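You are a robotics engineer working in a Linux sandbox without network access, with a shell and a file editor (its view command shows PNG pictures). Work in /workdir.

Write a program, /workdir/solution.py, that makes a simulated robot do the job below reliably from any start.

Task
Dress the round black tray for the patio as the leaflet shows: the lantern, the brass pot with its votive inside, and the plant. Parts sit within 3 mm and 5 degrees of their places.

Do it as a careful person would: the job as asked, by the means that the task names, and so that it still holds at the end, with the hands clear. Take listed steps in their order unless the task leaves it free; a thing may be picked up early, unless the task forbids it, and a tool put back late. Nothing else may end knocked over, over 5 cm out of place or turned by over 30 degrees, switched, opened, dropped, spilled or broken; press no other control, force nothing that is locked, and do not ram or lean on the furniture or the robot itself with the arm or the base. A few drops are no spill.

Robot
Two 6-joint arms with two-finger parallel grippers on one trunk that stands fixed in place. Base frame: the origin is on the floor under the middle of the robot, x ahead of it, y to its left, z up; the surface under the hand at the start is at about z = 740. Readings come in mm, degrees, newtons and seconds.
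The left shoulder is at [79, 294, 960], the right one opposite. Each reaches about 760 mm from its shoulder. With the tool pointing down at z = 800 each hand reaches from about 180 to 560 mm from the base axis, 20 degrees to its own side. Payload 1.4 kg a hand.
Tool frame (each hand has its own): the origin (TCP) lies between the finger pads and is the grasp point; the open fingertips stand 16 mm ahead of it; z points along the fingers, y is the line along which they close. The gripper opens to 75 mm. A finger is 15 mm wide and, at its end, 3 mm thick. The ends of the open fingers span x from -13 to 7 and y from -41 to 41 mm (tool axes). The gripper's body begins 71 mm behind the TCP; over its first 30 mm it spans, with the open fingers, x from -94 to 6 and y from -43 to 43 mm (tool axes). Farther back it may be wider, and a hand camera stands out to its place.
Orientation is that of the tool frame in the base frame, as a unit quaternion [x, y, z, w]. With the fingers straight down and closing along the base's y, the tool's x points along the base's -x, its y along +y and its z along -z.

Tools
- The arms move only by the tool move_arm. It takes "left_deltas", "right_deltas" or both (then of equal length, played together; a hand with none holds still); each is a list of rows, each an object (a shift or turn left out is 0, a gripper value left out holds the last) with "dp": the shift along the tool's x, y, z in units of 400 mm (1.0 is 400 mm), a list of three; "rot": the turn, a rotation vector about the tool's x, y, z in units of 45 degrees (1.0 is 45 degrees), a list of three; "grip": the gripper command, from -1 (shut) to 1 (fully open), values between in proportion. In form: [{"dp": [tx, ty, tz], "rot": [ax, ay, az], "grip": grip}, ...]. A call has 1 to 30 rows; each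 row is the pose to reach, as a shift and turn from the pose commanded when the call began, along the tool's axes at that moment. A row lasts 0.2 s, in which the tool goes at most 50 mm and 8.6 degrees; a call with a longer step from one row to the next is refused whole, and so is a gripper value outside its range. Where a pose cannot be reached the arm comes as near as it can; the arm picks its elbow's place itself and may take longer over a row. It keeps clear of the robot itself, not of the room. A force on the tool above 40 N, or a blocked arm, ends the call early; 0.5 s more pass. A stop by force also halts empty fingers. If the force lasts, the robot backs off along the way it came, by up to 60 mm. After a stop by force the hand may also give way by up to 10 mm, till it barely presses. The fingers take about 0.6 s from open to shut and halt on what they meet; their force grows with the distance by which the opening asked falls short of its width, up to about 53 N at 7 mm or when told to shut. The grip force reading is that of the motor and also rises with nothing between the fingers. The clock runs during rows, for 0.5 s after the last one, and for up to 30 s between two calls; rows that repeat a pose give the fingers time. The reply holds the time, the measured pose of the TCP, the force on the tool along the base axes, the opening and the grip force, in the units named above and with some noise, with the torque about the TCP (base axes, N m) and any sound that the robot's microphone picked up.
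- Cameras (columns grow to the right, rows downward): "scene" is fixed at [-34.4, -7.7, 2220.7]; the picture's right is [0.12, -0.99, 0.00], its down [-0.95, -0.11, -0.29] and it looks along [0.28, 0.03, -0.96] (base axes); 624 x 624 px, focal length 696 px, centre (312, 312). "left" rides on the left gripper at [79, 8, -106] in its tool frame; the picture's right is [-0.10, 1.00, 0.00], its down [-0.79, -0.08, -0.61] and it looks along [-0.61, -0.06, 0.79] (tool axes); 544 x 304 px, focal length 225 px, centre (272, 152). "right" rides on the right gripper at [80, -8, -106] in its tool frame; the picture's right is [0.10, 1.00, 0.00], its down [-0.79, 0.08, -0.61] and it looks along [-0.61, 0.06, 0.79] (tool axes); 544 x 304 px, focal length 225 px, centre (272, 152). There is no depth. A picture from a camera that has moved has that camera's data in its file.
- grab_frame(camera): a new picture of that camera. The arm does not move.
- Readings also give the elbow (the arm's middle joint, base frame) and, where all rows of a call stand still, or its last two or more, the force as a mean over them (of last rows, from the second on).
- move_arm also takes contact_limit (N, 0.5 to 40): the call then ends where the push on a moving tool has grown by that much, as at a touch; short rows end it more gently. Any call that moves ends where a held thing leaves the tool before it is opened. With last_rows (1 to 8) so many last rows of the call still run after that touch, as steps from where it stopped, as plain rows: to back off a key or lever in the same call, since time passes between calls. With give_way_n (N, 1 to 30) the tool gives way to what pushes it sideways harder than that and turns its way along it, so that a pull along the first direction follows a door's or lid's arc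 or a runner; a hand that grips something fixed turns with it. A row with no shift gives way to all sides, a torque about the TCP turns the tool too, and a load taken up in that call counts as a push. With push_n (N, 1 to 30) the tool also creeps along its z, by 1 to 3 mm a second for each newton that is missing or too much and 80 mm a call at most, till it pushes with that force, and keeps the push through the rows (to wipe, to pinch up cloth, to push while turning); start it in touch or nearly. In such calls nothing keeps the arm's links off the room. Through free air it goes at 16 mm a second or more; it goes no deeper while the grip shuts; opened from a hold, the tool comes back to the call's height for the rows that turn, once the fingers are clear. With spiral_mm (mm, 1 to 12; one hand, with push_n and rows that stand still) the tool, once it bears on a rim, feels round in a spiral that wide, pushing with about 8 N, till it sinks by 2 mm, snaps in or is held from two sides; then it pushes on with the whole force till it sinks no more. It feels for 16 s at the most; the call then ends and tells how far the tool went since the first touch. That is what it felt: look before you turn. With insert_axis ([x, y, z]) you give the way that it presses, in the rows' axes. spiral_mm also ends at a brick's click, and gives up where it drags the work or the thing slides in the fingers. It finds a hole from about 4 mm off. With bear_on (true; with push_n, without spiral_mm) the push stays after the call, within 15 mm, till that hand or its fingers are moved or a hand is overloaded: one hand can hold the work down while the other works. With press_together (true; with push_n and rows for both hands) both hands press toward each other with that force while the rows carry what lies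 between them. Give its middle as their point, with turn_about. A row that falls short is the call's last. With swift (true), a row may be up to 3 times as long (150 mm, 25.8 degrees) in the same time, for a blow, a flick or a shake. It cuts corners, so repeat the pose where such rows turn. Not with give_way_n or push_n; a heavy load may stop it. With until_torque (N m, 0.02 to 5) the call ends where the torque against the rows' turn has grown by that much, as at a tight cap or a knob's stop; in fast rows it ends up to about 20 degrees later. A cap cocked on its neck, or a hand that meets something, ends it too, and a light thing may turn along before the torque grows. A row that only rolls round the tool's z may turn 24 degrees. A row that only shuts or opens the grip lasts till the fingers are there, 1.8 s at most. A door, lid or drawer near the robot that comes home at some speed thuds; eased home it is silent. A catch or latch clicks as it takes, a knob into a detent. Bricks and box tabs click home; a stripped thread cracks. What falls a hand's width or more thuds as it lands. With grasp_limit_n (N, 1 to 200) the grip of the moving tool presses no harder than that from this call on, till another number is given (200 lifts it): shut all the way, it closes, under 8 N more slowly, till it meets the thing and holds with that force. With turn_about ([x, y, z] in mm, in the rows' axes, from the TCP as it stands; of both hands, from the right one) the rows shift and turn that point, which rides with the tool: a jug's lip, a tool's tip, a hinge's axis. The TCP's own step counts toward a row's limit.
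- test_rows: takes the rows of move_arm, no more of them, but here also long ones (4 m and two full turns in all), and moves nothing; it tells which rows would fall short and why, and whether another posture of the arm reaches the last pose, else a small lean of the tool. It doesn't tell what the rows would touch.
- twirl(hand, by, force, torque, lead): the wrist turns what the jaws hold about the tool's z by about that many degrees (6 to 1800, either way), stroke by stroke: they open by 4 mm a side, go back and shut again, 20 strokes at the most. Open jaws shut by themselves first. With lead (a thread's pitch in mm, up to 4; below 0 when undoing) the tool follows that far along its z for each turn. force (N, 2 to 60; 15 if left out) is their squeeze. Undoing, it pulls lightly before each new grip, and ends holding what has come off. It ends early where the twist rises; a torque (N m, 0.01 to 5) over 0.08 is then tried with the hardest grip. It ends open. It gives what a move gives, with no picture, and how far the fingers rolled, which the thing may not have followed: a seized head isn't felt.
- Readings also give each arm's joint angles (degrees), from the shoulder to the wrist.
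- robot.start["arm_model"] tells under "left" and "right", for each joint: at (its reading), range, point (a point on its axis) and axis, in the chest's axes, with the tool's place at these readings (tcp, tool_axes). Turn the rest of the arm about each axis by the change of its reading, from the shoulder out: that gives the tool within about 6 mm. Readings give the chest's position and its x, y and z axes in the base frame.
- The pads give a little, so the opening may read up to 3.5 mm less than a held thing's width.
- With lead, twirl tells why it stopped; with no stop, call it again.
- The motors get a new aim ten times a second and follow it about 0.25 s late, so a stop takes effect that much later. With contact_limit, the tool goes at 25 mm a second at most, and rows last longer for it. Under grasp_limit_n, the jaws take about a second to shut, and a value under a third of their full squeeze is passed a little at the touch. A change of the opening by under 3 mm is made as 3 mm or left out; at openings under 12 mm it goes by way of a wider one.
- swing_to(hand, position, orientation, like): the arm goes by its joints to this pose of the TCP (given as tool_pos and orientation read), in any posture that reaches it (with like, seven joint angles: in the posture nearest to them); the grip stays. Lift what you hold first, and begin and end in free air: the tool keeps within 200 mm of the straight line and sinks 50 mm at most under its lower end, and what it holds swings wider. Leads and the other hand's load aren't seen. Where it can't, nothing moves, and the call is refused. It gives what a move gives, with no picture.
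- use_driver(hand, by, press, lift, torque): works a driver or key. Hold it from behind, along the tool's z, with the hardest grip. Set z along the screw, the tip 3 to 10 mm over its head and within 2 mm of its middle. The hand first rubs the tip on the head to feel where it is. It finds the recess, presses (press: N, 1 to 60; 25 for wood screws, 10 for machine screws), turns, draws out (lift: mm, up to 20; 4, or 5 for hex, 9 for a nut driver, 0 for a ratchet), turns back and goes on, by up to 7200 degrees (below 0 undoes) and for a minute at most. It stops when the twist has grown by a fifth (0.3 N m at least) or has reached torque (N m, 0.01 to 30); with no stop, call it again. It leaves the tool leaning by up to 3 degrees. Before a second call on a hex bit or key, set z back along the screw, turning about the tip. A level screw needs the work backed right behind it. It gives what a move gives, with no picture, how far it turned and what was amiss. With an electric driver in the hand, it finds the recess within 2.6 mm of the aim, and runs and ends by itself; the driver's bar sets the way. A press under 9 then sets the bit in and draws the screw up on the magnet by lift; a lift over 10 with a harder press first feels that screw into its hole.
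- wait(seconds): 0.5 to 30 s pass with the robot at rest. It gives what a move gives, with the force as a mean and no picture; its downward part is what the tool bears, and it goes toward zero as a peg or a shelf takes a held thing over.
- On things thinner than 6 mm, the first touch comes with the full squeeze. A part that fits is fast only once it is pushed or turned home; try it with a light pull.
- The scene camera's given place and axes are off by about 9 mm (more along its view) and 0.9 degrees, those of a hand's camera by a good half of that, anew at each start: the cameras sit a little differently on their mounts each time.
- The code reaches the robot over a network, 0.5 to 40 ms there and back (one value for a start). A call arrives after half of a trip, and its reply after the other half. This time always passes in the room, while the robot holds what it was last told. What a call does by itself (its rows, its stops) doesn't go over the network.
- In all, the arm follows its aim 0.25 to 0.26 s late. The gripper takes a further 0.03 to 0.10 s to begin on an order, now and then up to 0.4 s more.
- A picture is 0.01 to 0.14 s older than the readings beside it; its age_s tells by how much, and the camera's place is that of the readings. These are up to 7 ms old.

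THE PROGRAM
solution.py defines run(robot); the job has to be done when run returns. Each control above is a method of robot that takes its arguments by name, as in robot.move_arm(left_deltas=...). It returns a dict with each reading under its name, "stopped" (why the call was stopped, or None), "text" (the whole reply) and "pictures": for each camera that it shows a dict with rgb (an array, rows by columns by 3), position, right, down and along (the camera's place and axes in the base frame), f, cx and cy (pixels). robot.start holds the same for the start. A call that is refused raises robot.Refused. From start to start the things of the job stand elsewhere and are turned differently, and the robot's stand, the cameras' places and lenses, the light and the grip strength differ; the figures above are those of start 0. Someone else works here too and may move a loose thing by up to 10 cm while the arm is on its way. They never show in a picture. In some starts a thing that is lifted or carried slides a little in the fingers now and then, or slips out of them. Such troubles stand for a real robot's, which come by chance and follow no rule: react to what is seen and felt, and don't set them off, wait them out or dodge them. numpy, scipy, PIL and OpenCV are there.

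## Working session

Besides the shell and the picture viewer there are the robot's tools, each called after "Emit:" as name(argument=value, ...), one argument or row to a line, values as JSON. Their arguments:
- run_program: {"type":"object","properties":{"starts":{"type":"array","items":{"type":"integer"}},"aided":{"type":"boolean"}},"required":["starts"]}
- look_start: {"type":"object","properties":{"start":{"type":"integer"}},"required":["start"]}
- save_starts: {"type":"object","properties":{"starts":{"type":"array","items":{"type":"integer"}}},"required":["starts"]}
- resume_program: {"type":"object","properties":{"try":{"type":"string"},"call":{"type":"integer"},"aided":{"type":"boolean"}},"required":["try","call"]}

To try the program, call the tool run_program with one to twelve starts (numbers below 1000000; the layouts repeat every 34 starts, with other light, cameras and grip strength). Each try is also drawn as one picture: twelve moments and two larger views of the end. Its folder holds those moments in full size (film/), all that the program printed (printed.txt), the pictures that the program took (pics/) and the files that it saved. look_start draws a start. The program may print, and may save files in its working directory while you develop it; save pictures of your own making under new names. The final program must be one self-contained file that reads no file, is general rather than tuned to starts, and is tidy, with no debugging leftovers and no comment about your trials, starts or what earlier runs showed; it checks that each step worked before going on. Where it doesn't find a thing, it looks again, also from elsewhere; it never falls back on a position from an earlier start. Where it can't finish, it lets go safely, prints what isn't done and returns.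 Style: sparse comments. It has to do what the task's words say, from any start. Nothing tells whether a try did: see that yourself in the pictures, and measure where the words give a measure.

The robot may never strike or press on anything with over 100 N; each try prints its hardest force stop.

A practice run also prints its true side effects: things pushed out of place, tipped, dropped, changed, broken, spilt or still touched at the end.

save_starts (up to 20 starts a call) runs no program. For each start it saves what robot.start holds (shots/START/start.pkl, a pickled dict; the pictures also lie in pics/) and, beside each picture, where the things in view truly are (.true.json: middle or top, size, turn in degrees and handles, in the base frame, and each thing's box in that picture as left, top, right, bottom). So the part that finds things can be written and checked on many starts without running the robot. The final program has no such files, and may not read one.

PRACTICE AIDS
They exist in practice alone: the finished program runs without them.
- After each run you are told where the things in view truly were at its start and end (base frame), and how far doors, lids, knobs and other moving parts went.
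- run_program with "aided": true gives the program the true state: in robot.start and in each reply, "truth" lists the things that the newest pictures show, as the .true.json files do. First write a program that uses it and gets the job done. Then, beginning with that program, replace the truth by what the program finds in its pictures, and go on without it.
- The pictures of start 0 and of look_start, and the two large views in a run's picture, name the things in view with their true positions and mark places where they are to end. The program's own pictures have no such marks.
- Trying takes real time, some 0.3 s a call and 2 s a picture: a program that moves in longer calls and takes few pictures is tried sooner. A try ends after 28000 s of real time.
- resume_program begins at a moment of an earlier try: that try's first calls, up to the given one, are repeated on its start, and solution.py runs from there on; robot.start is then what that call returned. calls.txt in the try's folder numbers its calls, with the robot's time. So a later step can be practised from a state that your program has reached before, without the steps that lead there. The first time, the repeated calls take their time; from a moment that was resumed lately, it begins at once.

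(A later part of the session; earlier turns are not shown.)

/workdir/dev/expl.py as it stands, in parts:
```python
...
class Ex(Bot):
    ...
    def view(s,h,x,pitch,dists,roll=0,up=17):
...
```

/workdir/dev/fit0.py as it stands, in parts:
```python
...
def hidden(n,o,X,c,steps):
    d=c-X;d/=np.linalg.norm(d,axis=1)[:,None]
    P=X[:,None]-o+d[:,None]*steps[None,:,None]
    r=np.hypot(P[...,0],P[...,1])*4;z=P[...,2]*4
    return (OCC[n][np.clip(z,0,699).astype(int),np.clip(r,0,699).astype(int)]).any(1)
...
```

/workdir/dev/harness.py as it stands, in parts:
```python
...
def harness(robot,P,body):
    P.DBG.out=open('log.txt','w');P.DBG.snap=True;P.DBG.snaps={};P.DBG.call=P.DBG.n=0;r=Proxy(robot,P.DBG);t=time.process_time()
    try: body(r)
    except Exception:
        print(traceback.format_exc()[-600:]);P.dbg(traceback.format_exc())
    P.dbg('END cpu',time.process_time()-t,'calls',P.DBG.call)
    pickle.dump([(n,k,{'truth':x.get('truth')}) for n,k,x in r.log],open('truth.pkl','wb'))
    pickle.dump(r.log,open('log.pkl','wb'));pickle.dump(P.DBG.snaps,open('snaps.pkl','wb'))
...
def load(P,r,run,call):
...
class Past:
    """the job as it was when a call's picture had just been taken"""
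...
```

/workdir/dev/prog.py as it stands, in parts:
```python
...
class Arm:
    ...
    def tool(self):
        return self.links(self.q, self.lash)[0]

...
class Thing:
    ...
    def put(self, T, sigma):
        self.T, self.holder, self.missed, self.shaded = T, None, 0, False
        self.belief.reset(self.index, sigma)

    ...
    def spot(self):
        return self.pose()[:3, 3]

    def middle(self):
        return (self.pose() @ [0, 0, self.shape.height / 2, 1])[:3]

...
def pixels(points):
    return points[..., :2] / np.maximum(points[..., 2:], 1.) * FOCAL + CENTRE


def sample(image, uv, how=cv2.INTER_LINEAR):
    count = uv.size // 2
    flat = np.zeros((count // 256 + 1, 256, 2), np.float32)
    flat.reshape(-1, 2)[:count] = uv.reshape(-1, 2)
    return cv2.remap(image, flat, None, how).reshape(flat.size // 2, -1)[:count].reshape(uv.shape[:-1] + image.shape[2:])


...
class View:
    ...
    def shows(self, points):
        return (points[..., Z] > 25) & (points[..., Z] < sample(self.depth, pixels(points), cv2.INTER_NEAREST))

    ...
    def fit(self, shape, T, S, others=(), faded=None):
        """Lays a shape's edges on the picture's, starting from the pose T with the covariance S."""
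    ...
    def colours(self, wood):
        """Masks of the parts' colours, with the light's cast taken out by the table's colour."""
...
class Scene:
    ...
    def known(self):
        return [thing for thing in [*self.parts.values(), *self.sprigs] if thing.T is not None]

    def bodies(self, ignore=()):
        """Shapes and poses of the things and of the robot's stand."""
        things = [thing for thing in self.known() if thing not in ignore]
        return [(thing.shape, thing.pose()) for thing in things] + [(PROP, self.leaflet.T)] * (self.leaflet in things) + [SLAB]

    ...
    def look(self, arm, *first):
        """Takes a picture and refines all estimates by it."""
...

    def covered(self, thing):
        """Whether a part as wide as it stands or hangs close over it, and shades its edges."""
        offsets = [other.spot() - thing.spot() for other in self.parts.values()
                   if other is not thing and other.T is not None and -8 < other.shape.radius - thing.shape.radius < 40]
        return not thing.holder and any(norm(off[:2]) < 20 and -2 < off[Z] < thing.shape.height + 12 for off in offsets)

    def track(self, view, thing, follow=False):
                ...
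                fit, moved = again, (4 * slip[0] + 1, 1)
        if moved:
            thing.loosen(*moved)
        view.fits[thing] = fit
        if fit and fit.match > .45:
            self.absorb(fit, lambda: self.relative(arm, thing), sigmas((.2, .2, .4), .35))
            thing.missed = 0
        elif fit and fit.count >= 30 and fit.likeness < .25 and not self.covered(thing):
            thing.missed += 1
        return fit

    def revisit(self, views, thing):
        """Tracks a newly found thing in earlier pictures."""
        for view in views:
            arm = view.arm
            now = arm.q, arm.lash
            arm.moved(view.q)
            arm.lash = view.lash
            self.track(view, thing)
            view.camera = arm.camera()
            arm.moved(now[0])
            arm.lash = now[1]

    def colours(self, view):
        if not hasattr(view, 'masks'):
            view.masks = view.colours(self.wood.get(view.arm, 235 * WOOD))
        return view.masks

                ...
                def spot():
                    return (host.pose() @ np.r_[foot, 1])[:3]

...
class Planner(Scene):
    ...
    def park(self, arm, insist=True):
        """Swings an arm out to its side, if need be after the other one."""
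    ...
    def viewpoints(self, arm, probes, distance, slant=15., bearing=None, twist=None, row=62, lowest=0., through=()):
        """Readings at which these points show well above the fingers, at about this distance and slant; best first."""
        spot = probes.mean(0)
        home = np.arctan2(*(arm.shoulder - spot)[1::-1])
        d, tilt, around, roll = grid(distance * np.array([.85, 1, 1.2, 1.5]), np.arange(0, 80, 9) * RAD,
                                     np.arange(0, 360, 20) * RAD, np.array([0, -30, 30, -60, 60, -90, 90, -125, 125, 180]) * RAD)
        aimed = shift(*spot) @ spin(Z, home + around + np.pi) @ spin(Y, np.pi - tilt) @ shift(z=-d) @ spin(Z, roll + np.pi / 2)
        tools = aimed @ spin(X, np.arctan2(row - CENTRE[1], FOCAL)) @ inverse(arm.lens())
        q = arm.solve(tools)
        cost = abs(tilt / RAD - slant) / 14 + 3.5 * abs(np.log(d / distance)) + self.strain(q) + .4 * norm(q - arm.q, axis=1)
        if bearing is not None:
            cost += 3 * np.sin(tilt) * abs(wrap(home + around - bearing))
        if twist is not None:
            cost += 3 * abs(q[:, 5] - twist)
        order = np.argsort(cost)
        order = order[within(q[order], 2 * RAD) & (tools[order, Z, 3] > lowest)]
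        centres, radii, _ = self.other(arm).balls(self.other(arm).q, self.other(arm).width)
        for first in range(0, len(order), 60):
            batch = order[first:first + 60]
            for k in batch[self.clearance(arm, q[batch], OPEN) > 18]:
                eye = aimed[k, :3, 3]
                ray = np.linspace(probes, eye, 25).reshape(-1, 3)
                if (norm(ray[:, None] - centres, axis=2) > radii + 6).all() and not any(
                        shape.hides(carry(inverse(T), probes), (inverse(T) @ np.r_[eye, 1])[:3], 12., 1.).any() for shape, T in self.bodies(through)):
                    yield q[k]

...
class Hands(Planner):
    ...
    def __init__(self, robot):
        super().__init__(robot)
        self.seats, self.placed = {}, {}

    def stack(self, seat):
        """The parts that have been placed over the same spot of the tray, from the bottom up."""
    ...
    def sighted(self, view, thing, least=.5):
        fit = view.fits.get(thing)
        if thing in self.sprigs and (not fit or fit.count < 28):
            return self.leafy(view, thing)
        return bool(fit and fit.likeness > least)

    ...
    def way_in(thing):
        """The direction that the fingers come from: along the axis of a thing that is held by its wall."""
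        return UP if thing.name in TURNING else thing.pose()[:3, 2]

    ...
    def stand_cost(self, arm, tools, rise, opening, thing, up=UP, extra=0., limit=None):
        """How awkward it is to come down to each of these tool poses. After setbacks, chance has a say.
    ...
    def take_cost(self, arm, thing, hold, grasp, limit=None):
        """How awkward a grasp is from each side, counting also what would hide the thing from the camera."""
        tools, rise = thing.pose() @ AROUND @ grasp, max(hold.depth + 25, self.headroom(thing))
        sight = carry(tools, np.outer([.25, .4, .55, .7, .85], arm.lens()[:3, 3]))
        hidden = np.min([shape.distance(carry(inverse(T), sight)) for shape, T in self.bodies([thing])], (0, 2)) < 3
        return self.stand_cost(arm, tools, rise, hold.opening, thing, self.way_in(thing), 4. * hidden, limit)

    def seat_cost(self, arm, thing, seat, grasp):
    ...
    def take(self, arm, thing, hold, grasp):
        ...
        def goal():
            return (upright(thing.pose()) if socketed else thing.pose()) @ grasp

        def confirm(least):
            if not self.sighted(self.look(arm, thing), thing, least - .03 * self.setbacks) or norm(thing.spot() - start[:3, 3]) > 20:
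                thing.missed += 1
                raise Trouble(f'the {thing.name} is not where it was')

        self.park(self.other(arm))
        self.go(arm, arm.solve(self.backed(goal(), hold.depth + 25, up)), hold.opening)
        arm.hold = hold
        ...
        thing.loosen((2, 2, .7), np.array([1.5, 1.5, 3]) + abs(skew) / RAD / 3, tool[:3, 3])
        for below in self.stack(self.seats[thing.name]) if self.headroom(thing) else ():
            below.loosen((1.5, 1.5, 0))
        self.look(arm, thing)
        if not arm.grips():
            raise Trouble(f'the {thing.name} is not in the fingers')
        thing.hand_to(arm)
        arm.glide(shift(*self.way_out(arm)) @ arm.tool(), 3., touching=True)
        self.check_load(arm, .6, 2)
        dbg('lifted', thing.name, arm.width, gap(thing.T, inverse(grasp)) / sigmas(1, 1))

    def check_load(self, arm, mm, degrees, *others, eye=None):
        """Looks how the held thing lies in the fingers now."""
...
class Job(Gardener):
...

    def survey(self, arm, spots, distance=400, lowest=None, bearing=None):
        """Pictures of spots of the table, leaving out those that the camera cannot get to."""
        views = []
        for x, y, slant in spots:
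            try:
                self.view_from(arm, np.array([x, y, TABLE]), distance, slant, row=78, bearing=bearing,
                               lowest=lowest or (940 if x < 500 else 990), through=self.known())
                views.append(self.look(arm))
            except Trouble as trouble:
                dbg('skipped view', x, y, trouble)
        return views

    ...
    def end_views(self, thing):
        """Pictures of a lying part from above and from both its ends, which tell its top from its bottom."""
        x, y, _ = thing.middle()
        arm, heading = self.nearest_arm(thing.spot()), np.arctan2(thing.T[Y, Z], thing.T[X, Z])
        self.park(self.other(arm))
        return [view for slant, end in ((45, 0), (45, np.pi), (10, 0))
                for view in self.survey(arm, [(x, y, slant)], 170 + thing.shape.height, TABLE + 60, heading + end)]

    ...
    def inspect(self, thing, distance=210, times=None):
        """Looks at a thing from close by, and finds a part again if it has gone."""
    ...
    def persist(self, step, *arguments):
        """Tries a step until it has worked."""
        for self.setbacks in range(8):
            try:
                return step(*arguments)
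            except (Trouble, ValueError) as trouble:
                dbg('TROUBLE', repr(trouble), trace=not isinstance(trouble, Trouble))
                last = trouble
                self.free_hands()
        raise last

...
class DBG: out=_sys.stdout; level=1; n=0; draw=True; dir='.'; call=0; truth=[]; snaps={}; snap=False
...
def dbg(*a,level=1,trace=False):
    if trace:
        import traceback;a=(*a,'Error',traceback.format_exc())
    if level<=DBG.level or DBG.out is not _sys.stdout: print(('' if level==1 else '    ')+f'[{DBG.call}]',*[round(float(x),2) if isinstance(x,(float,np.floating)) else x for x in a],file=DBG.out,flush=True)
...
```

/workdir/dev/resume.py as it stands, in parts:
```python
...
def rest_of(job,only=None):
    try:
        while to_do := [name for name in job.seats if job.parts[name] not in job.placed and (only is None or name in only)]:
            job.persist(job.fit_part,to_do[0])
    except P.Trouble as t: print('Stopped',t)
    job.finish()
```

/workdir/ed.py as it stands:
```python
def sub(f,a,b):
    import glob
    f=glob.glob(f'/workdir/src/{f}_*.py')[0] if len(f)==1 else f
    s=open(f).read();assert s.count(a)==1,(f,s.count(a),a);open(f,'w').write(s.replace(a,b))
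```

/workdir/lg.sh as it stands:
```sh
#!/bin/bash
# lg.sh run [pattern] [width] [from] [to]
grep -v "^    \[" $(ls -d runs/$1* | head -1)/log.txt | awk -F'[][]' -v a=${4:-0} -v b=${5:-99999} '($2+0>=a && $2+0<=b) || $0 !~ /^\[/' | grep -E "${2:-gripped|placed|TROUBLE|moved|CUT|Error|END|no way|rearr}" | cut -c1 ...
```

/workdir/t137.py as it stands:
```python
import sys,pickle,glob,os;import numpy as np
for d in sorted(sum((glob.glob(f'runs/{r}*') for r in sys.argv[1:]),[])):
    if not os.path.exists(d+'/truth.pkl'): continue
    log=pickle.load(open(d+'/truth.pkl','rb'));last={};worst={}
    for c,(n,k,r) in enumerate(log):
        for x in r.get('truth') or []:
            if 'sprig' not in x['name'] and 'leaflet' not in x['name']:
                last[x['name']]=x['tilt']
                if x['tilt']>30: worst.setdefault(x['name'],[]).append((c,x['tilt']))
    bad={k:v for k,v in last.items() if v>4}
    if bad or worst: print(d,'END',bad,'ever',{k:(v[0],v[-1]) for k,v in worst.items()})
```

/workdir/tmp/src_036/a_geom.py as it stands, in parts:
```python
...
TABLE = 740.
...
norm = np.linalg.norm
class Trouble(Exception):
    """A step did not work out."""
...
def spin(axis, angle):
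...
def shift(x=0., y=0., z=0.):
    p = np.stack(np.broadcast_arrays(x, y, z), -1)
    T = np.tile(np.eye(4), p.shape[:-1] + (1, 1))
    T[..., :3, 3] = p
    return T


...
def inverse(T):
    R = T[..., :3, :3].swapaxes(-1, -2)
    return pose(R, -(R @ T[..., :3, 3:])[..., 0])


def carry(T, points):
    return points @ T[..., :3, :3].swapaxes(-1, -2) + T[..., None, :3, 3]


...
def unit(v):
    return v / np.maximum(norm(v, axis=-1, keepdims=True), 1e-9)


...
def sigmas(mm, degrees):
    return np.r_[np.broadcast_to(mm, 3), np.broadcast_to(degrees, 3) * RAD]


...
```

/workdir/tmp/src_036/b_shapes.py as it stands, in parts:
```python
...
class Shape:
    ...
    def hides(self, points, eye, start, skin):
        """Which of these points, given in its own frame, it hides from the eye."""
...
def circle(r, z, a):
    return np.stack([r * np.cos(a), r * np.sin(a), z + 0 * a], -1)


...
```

```bash
cd /workdir; python - <<'E'
from ed import sub
sub('e', """            thing.missed += 1
        return fit

""", """            thing.missed += 1
        if thing.name == 'votive' and not thing.holder and fit and fit.match > .4 and self.wrong_end(view, thing):
            dbg('FLIP', thing.name)
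            thing.put(thing.T @ shift(z=thing.shape.height) @ spin(X, np.pi), sigmas(3, 2))
        return fit

    def wrong_end(self, view, votive):
        \"\"\"Whether its other end faces the camera than was thought: the top shows wax, the bottom pink glass.\"\"\"
        camera = view.arm.camera()
        sight = camera[:3, 3] - votive.middle()
        facing = unit(sight) @ votive.T[:3, 2]
        dots = carry(votive.T, circle(7, 37 * (facing > 0), np.arange(12) * np.pi / 6))
        seen = carry(inverse(camera), dots)
        if abs(facing) < .58 or norm(sight) > 400 or not view.shows(seen).all() or self.hidden(dots, camera[:3, 3], [votive], 4., 1.5):
            return False
        return abs(sample(self.colours(view)['pink'], pixels(seen), cv2.INTER_NEAREST).mean() - (facing < 0)) > .8

""")
sub('e', """    def covered(self, thing):
""", """    def hidden(self, points, eye, ignore, *margins):
        return any(shape.hides(carry(inverse(T), points), (inverse(T) @ np.r_[eye, 1])[:3], *margins).any() for shape, T in self.bodies(ignore))

    def covered(self, thing):
""")
sub('f', """                if (norm(ray[:, None] - centres, axis=2) > radii + 6).all() and not any(
                        shape.hides(carry(inverse(T), probes), (inverse(T) @ np.r_[eye, 1])[:3], 12., 1.).any() for shape, T in self.bodies(through)):
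""", """                if (norm(ray[:, None] - centres, axis=2) > radii + 6).all() and not self.hidden(probes, eye, through, 12., 1.):
""")
sub('g', """        self.seats, self.placed = {}, {}

""", """        self.seats, self.placed, self.failed_grasps = {}, {}, []

    def vanished(self):
        \"\"\"The loose parts that have shown not to be where they were.\"\"\"
        return [part for part in map(self.parts.get, self.seats) if part.missed and not part.holder and part not in self.placed]

    def go(self, arm, goal, opening=None, level=TABLE):
        \"\"\"While a part may stand anywhere, moves pass above its height.\"\"\"
        hang = arm.tool()[Z, 3] - arm.held.spot()[Z] if arm.held else 16
        super().go(arm, goal, opening, max([level] + [TABLE + part.shape.height + hang + 20 for part in self.vanished()]))

""")
sub('g', """        \"\"\"How awkward a grasp is from each side, counting also what would hide the thing from the camera.\"\"\"
""", """        \"\"\"How awkward a grasp is from each side, counting also what would hide the thing from the camera, and past failures.\"\"\"
""")
sub('g', """        return self.stand_cost(arm, tools, rise, hold.opening, thing, self.way_in(thing), 4. * hidden, limit)
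""", """        failures = sum((norm((tools - T)[:, :3, 3], axis=1) < 25) & (norm((tools - T)[:, :3, :3], axis=(1, 2)) < .45) for T in self.failed_grasps)
        return self.stand_cost(arm, tools, rise, hold.opening, thing, self.way_in(thing), 4. * hidden + 3. * failures, limit)
""")
sub('g', """        def confirm(least):
            if not self.sighted(self.look(arm, thing), thing, least - .03 * self.setbacks) or norm(thing.spot() - start[:3, 3]) > 20:
                thing.missed += 1
                raise Trouble(f'the {thing.name} is not where it was')

        self.park(self.other(arm))
""", """        def mind_others():
            for other in self.vanished():
                if other is not thing and self.setbacks < 5:
                    raise Trouble(f'the {other.name} is not where it was')

        def confirm(least):
            if not self.sighted(self.look(arm, thing), thing, least - .03 * self.setbacks) or norm(thing.spot() - start[:3, 3]) > 20:
                thing.missed += 1
                raise Trouble(f'the {thing.name} is not where it was')
            mind_others()

        mind_others()
        self.failed_grasps.append(goal())
        self.park(self.other(arm))
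""")
sub('g', """        self.check_load(arm, .6, 2)
""", """        self.check_load(arm, .6, 2)
        self.failed_grasps.pop()
""")
sub('i', """    def survey(self, arm, spots, distance=400, lowest=None, bearing=None):
""", """    def survey(self, arm, spots, distance=400, lowest=None, bearing=None, through=None):
""")
sub('i', """lowest=lowest or (940 if x < 500 else 990), through=self.known())""", """lowest=lowest or (940 if x < 500 else 990), through=through or self.known())""")
sub('i', """TABLE + 60, heading + end)]""", """TABLE + 60, heading + end, [thing, self.tray])]""")
sub('i', """        \"\"\"Tries a step until it has worked.\"\"\"
        for self.setbacks in range(8):
            try:
""", """        \"\"\"Tries a step until it has worked. Parts that have gone from their places are found first.\"\"\"
        for self.setbacks in range(8):
            try:
                for part in self.vanished():
                    self.inspect(part)
""")
E
python build.py dev; grep -n "def hides" -A14 src/b_shapes.py; grep -n "def remap" -B8 -A10 src/a_geom.py
cat > t142.py <<'E'
# replay all looks that show the votive; report flips
import sys,re,glob,io; sys.path.insert(0,'dev')
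import numpy as np, prog as P, harness as H
for d in sorted(sum((glob.glob(f'runs/{r}*') for r in sys.argv[1:]),[])):
    past=H.Past(d[5:]); txt=open(d+'/log.txt').read(); flips=[]
    calls=[int(c) for c in re.findall(r'^\[(\d+)\] look \d+ .*vote',txt,re.M)]
    for call in calls:
        P.DBG.out=io.StringIO()
        job,arm,first=past.at(call); job.look(arm,*first)
        if 'FLIP' in P.DBG.out.getvalue(): flips.append(call)
    print(d[5:],len(calls),flips,flush=True)
E
time (OMP_NUM_THREADS=1 python t142.py 036 > tmp/a.txt 2>&1 & OMP_NUM_THREADS=1 python t142.py 035 > tmp/b.txt 2>&1; wait); cat tmp/a.txt tmp/b.txt | cut -c1-250
```

```text
101:    def hides(self, points, eye, start, skin):
102-        """Which of these points, given in its own frame, it hides from the eye."""
103-        sight = unit(eye - points)
104-        middle = [0, 0, self.height / 2] - points
105-        nearest = (middle * sight).sum(1)
106-        hidden = (norm(middle - nearest[:, None] * sight, axis=1) < self.span) & (nearest > -self.span)
107-        if hidden.any():
108-            t = np.maximum(nearest[hidden] - self.span, start)[:, None] + np.arange(0, 2 * self.span, max(1.5, 2 * skin))
109-            inside = self.distance(points[hidden, None] + sight[hidden, None] * t[..., None]) < skin
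110-            hidden[hidden] = (inside & (t < norm(eye - points[hidden], axis=1)[:, None])).any(1)
111-        return hidden
112-
113-
114-def circle(r, z, a):
115-    return np.stack([r * np.cos(a), r * np.sin(a), z + 0 * a], -1)
179-
180-    def reset(self, index, sigma):
181-        self.P[index] = self.P[:, index] = 0
182-        self.loosen(index, sigma)
183-
184-    def loosen(self, index, sigma):
185-        self.P[index, index] += np.square(sigma)
186-
187:    def remap(self, index, J):
188-        self.P[index] = J @ self.P
189-        self.P[:, index] = self.P @ J.T
190-
191-    def fuse(self, measure, H):
192-        """measure() gives what is still unexplained and its Jacobian; H is its information."""
193-        total = np.zeros(len(self.P))
194-        for _ in range(3):
195-            left, J = measure()
196-            PJ = self.P @ J.T
197-            gain = PJ @ np.linalg.solve(np.eye(len(H)) + H @ J @ PJ, H)
036_start374 45 []
036_start378 69 []
036_start383 44 []
036_start384 36 []
036_start388 38 []
036_start390 26 []
036_start392 26 []
036_start397 34 []
036_start400 94 []
036_start403 157 [346, 373, 375, 377, 379, 383, 482, 484, 486, 488, 490, 494]
035_start344 69 []
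035_start349 54 []
035_start350 41 []
035_start351 49 []
035_start354 43 []
035_start356 28 []
035_start363 51 []
035_start367 55 []
035_start371 41 []
035_start372 41 []
real	1m59.870s
user	3m21.009s
sys	0m3.020s
```

```bash
cd /workdir; cat dev/resume.py; cat build.py; cat solution.py | head -20
```

```text
import sys; sys.path.insert(0,'/workdir/dev')
import prog as P, harness as H, numpy as np, pickle
def resumed(r,run,call):
    """the job of a past run, just after the picture of this call, now on the live robot"""
    job,arm,first=H.Past(run).at(call);P.DBG.call=call;P.DBG.snap=False
    job.look(arm,*first);job.robot=r;P.DBG.snap=True
    return job
def rest_of(job,only=None):
    try:
        while to_do := [name for name in job.seats if job.parts[name] not in job.placed and (only is None or name in only)]:
            job.persist(job.fit_part,to_do[0])
    except P.Trouble as t: print('Stopped',t)
    job.finish()
import ast,glob,re,sys
def source(): return ''.join(open(f).read() for f in sorted(glob.glob('/workdir/src/*.py')))
def dev():
    s=source();open('/workdir/dev/prog.py','w').write(s+'\n\n'+open('/workdir/dev/hooks.py').read())
def clean():
    s=source();lines=s.split('\n');drop=set();put={}
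    def isdbg(n): return isinstance(n,ast.Expr) and isinstance(n.value,ast.Call) and getattr(n.value.func,'id','').startswith('dbg') or lines[n.lineno-1].endswith('# dbg')
    for node in ast.walk(ast.parse(s)):
        for field in ('body','orelse','finalbody'):
            body=getattr(node,field,None)
            if isinstance(body,list) and body:
                bad=[n for n in body if isdbg(n)]
                for n in bad: drop|=set(range(n.lineno-1,n.end_lineno))
                if len(bad)==len(body): put[body[0].lineno-1]=' '*body[0].col_offset+'continue'
                if isinstance(node,ast.ExceptHandler) and node.name and not any(isinstance(x,ast.Name) and x.id==node.name for n in body if n not in bad for x in ast.walk(n)):
                    put[node.lineno-1]=lines[node.lineno-1].replace(' as '+node.name,'')
    out='\n'.join(put.get(k,l) for k,l in enumerate(lines) if k not in drop or k in put)
    assert 'dbg' not in out,[l for l in out.split('\n') if 'dbg' in l]
    compile(out,'solution.py','exec')
    return out
if __name__=='__main__':
    dev();open('/workdir/dev/final.py','w').write(clean())
    if 'final' in sys.argv: open('/workdir/solution.py','w').write(clean())
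    if 'dev' in sys.argv: open('/workdir/solution.py','w').write(open('/workdir/dev/full.py').read())
import sys; sys.path.insert(0,'/workdir/dev')
import prog as P, harness as H
def run(robot):
    H.harness(robot,P,P.run)
```

```bash
cd /workdir; cat > solution.py <<'E'
import sys; sys.path.insert(0,'/workdir/dev')
import prog as P, harness as H, resume as R, pickle, numpy as np
CASES=[('036_start403',340,('votive',)),('036_start403',373,('votive',)),('036_start400',142,('votive','candle'))]
def body(r):
    for run,call,only in CASES:
        log=pickle.load(open(f'/workdir/runs/{run}/log.pkl','rb'))
        then=[x[2]['time_s'] for x in log[:call+1] if 'time_s' in x[2]][-1]
        now=r.start.get('time_s')
        if now is not None and abs(then-now)<8: break
    else: print('no case',r.start.keys(),now);return
    print(run,call)
    job,arm,first=H.Past(run).at(call);job.failed_grasps=[];P.DBG.call=call;P.DBG.snap=False
    job.look(arm,*first);job.robot=r;P.DBG.snap=True
    R.rest_of(job,only)
def run(robot):
    H.harness(robot,P,body)
E
python - <<'E'
import pickle
for run,call in (('036_start403',340),('036_start403',373),('036_start400',142)):
    log=pickle.load(open(f'/workdir/runs/{run}/log.pkl','rb')); print(log[call][0],[k for k in log[call][2]][:8],log[call][2].get('time_s'))
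E
sed -n '339,342p' runs/036_start403/calls.txt | cut -c1-100
```

```text
grab_frame ['stopped', 'text', 'taken', 'truth', 'pictures'] None
grab_frame ['stopped', 'text', 'taken', 'truth', 'pictures'] None
grab_frame ['stopped', 'text', 'taken', 'truth', 'pictures'] None
339 635.0 s move_arm
340 635.0 s grab_frame
341 638.2 s move_arm
342 638.2 s grab_frame
```

```bash
cd /workdir; python - <<'E'
s=open('solution.py').read()
a=s.index("        then=");b=s.index("    else: print('no case'")
s=s[:a]+"""        then=log[call][2]['pictures']['left']['position']
        now=r.start['pictures']['left']['position']
        if np.linalg.norm(np.subtract(then,now))<3: break
"""+s[b:]
open('solution.py','w').write(s)
E
cp solution.py dev/resume_cases.py
```

```text
(no output)
```

Emit:
resume_program(
  try="036_start400",
  call=142,
  aided=true,
)

```text
start 400: the program ran to its end; ended at 384 s after 65 calls; force stops 0; side effects: none; picture: runs/037_start400/film.png
truly, at the start (base frame, mm): round tray middle [436.0, 6.0, 750.0], turned -91.0 degrees; lantern base middle [355.0, 260.0, 754.0], turned 82.0 degrees; battery candle middle [529.0, 212.0, 785.0], turned 4.0 degrees; lattice sleeve middle [537.0, 422.0, 815.0], turned 155.0 degrees; lantern lid middle [264.0, 407.0, 761.0], turned -89.0 degrees; brass pot middle [292.0, -253.0, 771.0], turned -60.0 degrees; scented votive middle [487.0, 287.0, 762.0], turned 147.0 degrees; pot lid middle [292.0, -486.0, 762.0], turned -161.0 degrees; round planter middle [455.0, -260.0, 789.0], turned -90.0 degrees; boxwood sprig middle [349.0, -364.0, 762.0], turned 10.0 degrees; boxwood sprig middle [681.0, -311.0, 762.0], turned -119.0 degrees; boxwood sprig middle [623.0, -439.0, 762.0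], turned -102.0 degrees; boxwood sprig middle [432.0, -521.0, 762.0], turned -116.0 degrees; face panel middle [330.0, -670.0, 756.0], turned -90.0 degrees; panel rest middle [330.0, -670.0, 746.0], turned -90.0 degrees; sprig block middle [460.0, -410.0, 760.0], turned -90.0 degrees
truly, at the end (base frame, mm): round tray middle [436.0, 6.0, 750.0], turned -91.0 degrees; lantern base middle [506.0, 55.0, 759.0], turned 51.0 degrees; battery candle middle [505.0, 55.0, 797.0], turned -20.0 degrees; lattice sleeve middle [537.0, 422.0, 815.0], turned 155.0 degrees; lantern lid middle [264.0, 407.0, 761.0], turned -89.0 degrees; brass pot middle [359.0, 40.0, 776.0], turned -48.0 degrees; scented votive middle [359.0, 41.0, 772.0], turned 126.0 degrees; pot lid middle [292.0, -486.0, 762.0], turned -161.0 degrees; round planter middle [444.0, -79.0, 794.0], turned -90.0 degrees; boxwood sprig middle [349.0, -364.0, 762.0], turned 10.0 degrees; boxwood sprig middle [681.0, -311.0, 762.0], turned -119.0 degrees; boxwood sprig middle [623.0, -439.0, 762.0], turned -102.0 degrees; boxwood sprig middle [432.0, -521.0, 762.0], turned -116.0 degrees; face panel middle [330.0, -670.0, 756.0], turned -90.0 degrees; time plate middle [370.0, 645.0, 758.0], turned -90.0 degrees; panel rest middle [330.0, -670.0, 746.0], turned -90.0 degrees
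036_start400 142
Not in place: sleeve, pot lid, lantern lid, sprig, sprig, sprig, sprig.
```

Emit:
resume_program(
  try="036_start403",
  call=373,
  aided=true,
)

```text
start 403: the program ran to its end; ended at 901 s after 98 calls; force stops 0; side effects: none; picture: runs/038_start403/film.png
truly, at the start (base frame, mm): round tray middle [324.0, -9.0, 750.0], turned -92.0 degrees; lantern base middle [224.0, 245.0, 754.0], turned 180.0 degrees; battery candle middle [335.0, 305.0, 785.0], turned -86.0 degrees; lattice sleeve middle [498.0, 379.0, 815.0], turned 58.0 degrees; lantern lid middle [216.0, 413.0, 761.0], turned -13.0 degrees; brass pot middle [228.0, -260.0, 771.0], turned -86.0 degrees; scented votive middle [519.0, 199.0, 762.0], turned 165.0 degrees; pot lid middle [244.0, -399.0, 762.0], turned -88.0 degrees; round planter middle [382.0, -265.0, 789.0], turned -87.0 degrees; boxwood sprig middle [269.0, -519.0, 762.0], turned -110.0 degrees; boxwood sprig middle [524.0, -414.0, 762.0], turned 158.0 degrees; boxwood sprig middle [493.0, -207.0, 762.0], turned -174.0 degrees; boxwood sprig middle [450.0, -450.0, 815.0], turned -90.0 degrees; sprig block middle [410.0, -410.0, 760.0], turned -90.0 degrees
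truly, at the end (base frame, mm): round tray middle [324.0, -9.0, 750.0], turned -92.0 degrees; lantern base middle [395.0, 39.0, 759.0], turned -95.0 degrees; battery candle middle [322.0, 300.0, 785.0], turned -88.0 degrees; lattice sleeve middle [504.0, 384.0, 815.0], turned 57.0 degrees; lantern lid middle [216.0, 413.0, 761.0], turned -13.0 degrees; brass pot middle [248.0, 25.0, 776.0], turned -56.0 degrees; scented votive middle [247.0, 25.0, 772.0], turned -7.0 degrees; pot lid middle [244.0, -399.0, 762.0], turned -88.0 degrees; round planter middle [332.0, -95.0, 794.0], turned -90.0 degrees; boxwood sprig middle [269.0, -519.0, 762.0], turned -110.0 degrees; boxwood sprig middle [524.0, -414.0, 762.0], turned 158.0 degrees; boxwood sprig middle [493.0, -207.0, 762.0], turned -174.0 degrees; boxwood sprig middle [450.0, -450.0, 815.0], turned -90.0 degrees; face panel middle [280.0, -670.0, 756.0], turned -90.0 degrees; time plate middle [320.0, 645.0, 758.0], turned -90.0 degrees; panel rest middle [280.0, -670.0, 746.0], turned -90.0 degrees
036_start403 373
Not in place: candle, sleeve, pot lid, lantern lid, sprig, sprig, sprig, sprig.
```

Emit:
resume_program(
  try="036_start403",
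  call=340,
  aided=true,
)

```text
start 403: the program ran to its end; ended at 853 s after 113 calls; force stops 0; side effects: none; picture: runs/039_start403/film.png
truly, at the start (base frame, mm): round tray middle [324.0, -9.0, 750.0], turned -92.0 degrees; lantern base middle [224.0, 245.0, 754.0], turned 180.0 degrees; battery candle middle [335.0, 305.0, 785.0], turned -86.0 degrees; lattice sleeve middle [498.0, 379.0, 815.0], turned 58.0 degrees; lantern lid middle [216.0, 413.0, 761.0], turned -13.0 degrees; brass pot middle [228.0, -260.0, 771.0], turned -86.0 degrees; scented votive middle [519.0, 199.0, 762.0], turned 165.0 degrees; pot lid middle [244.0, -399.0, 762.0], turned -88.0 degrees; round planter middle [382.0, -265.0, 789.0], turned -87.0 degrees; boxwood sprig middle [269.0, -519.0, 762.0], turned -110.0 degrees; boxwood sprig middle [524.0, -414.0, 762.0], turned 158.0 degrees; boxwood sprig middle [493.0, -207.0, 762.0], turned -174.0 degrees; boxwood sprig middle [450.0, -450.0, 815.0], turned -90.0 degrees; sprig block middle [410.0, -410.0, 760.0], turned -90.0 degrees
truly, at the end (base frame, mm): round tray middle [324.0, -9.0, 750.0], turned -92.0 degrees; lantern base middle [395.0, 39.0, 759.0], turned -95.0 degrees; battery candle middle [327.0, 302.0, 785.0], turned -86.0 degrees; lattice sleeve middle [508.0, 386.0, 815.0], turned 58.0 degrees; lantern lid middle [216.0, 413.0, 761.0], turned -13.0 degrees; brass pot middle [247.0, 26.0, 776.0], turned -56.0 degrees; scented votive middle [247.0, 26.0, 772.0], turned 74.0 degrees; pot lid middle [244.0, -399.0, 762.0], turned -88.0 degrees; round planter middle [332.0, -95.0, 794.0], turned -90.0 degrees; boxwood sprig middle [269.0, -519.0, 762.0], turned -110.0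 degrees; boxwood sprig middle [524.0, -414.0, 762.0], turned 158.0 degrees; boxwood sprig middle [493.0, -207.0, 762.0], turned -174.0 degrees; boxwood sprig middle [450.0, -450.0, 815.0], turned -90.0 degrees; face panel middle [280.0, -670.0, 756.0], turned -90.0 degrees; time plate middle [320.0, 645.0, 758.0], turned -90.0 degrees; panel rest middle [280.0, -670.0, 746.0], turned -90.0 degrees
036_start403 340
Not in place: candle, sleeve, pot lid, lantern lid, sprig, sprig, sprig, sprig.
```

```bash
cd /workdir; python t137.py 037 038 039; ./lg.sh 038_start403 'FLIP|find|stand up|gripped|placed|TROUBLE|CUT|moved' 200; echo ------; ./lg.sh 039_start403 'FLIP|find|stand up|gripped|placed|TROUBLE|CUT|moved' 200
```

```text
runs/037_start400 END {'sign post': 90} ever {'sign post': ((12, 90), (22, 90))}
runs/038_start403 END {'sign post': 90} ever {'scented votive': ((9, 180), (47, 39)), 'sign post': ((15, 90), (46, 90))}
runs/039_start403 END {'sign post': 90} ever {'scented votive': ((0, 90), (60, 35)), 'sign post': ((27, 90), (59, 90))}
[373] FLIP votive
[375] stand up votive left 13.44 135.0
[383] gripped votive 39.3
[396] stand up votive left 1.8 48.0
[396] TROUBLE Trouble('the sleeve is not where it was')
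[398] moved sleeve 0.21 0.99 [-5.55  4.83  3.62 -0.05  0.12 -0.02]
[400] stand up votive left 1.79 48.0
[402] TROUBLE Trouble('the candle is not where it was')
[406] moved candle 0.03 0.98 [12.14 -5.07 -4.62  0.71 -0.59  2.17]
[408] stand up votive left 4.37 48.0
[416] gripped votive 39.0
[437] gripped votive 39.0
[446] moved votive 0.6 0.9 [-0.1   1.27 -0.2  -2.43 -0.31 -0.33]
[470] placed votive [('pot', np.float64(1.7)), ('votive', np.float64(1.0))]
------
[344] find votive False 0
[344] find votive False 0
[344] find votive False 0
[344] find votive [483.1  284.03 759.54] 12.5
[346] FLIP votive
[351] find votive [485.21 240.09 760.19] 96.0
[355] stand up votive left 13.82 126.0
[363] gripped votive 39.0
[376] stand up votive left 1.57 48.0
[376] TROUBLE Trouble('the sleeve is not where it was')
[378] moved sleeve 0.14 0.99 [-7.63  3.57  4.92  0.19  0.36  0.23]
[380] stand up votive left 2.26 48.0
[382] TROUBLE Trouble('the candle is not where it was')
[386] moved candle 0.07 0.92 [ 7.95 -1.5  -0.23  0.09 -0.27 -0.01]
[388] stand up votive left 6.51 48.0
[396] gripped votive 39.0
[417] gripped votive 39.1
[452] placed votive [('pot', np.float64(0.7)), ('votive', np.float64(0.7))]
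```

```bash
cd /workdir; cat t139.py; cat lg.sh; cat dev/resume_cases.py
```

```text
import sys,pickle,glob;import numpy as np
d=glob.glob(f'runs/{sys.argv[1]}*')[0];log=pickle.load(open(d+'/log.pkl','rb'));side=sys.argv[4];prev=None
for c in range(int(sys.argv[2]),int(sys.argv[3])+1):
    n,k,r=log[c]
    s=[(x['name'][-6:],x['centre'],x['tilt']) for x in r.get('truth') or [] if any(x['name'].endswith(w) for w in sys.argv[5:])]
    who='L' if 'left_deltas' in k else 'R' if 'right_deltas' in k else k.get('camera')
    print(c,who,len(k.get('left_deltas') or k.get('right_deltas') or []),r.get(side+'_tool_pos') if n!='grab_frame' else '',r.get(side+'_width') if n!='grab_frame' else '',s,[l for l in r['text'].splitlines() if 'sound' in l or 'hear' in l or 'thud' in l])
#!/bin/bash
# lg.sh run [pattern] [width] [from] [to]
grep -v "^    \[" $(ls -d runs/$1* | head -1)/log.txt | awk -F'[][]' -v a=${4:-0} -v b=${5:-99999} '($2+0>=a && $2+0<=b) || $0 !~ /^\[/' | grep -E "${2:-gripped|placed|TROUBLE|moved|CUT|Error|END|no way|rearr}" | cut -c1-${3:-190}
import sys; sys.path.insert(0,'/workdir/dev')
import prog as P, harness as H, resume as R, pickle, numpy as np
CASES=[('036_start403',340,('votive',)),('036_start403',373,('votive',)),('036_start400',142,('votive','candle'))]
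def body(r):
    for run,call,only in CASES:
        log=pickle.load(open(f'/workdir/runs/{run}/log.pkl','rb'))
        then=log[call][2]['pictures']['left']['position']
        now=r.start['pictures']['left']['position']
        if np.linalg.norm(np.subtract(then,now))<3: break
    else: print('no case',r.start.keys(),now);return
    print(run,call)
    job,arm,first=H.Past(run).at(call);job.failed_grasps=[];P.DBG.call=call;P.DBG.snap=False
    job.look(arm,*first);job.robot=r;P.DBG.snap=True
    R.rest_of(job,only)
def run(robot):
    H.harness(robot,P,body)
```

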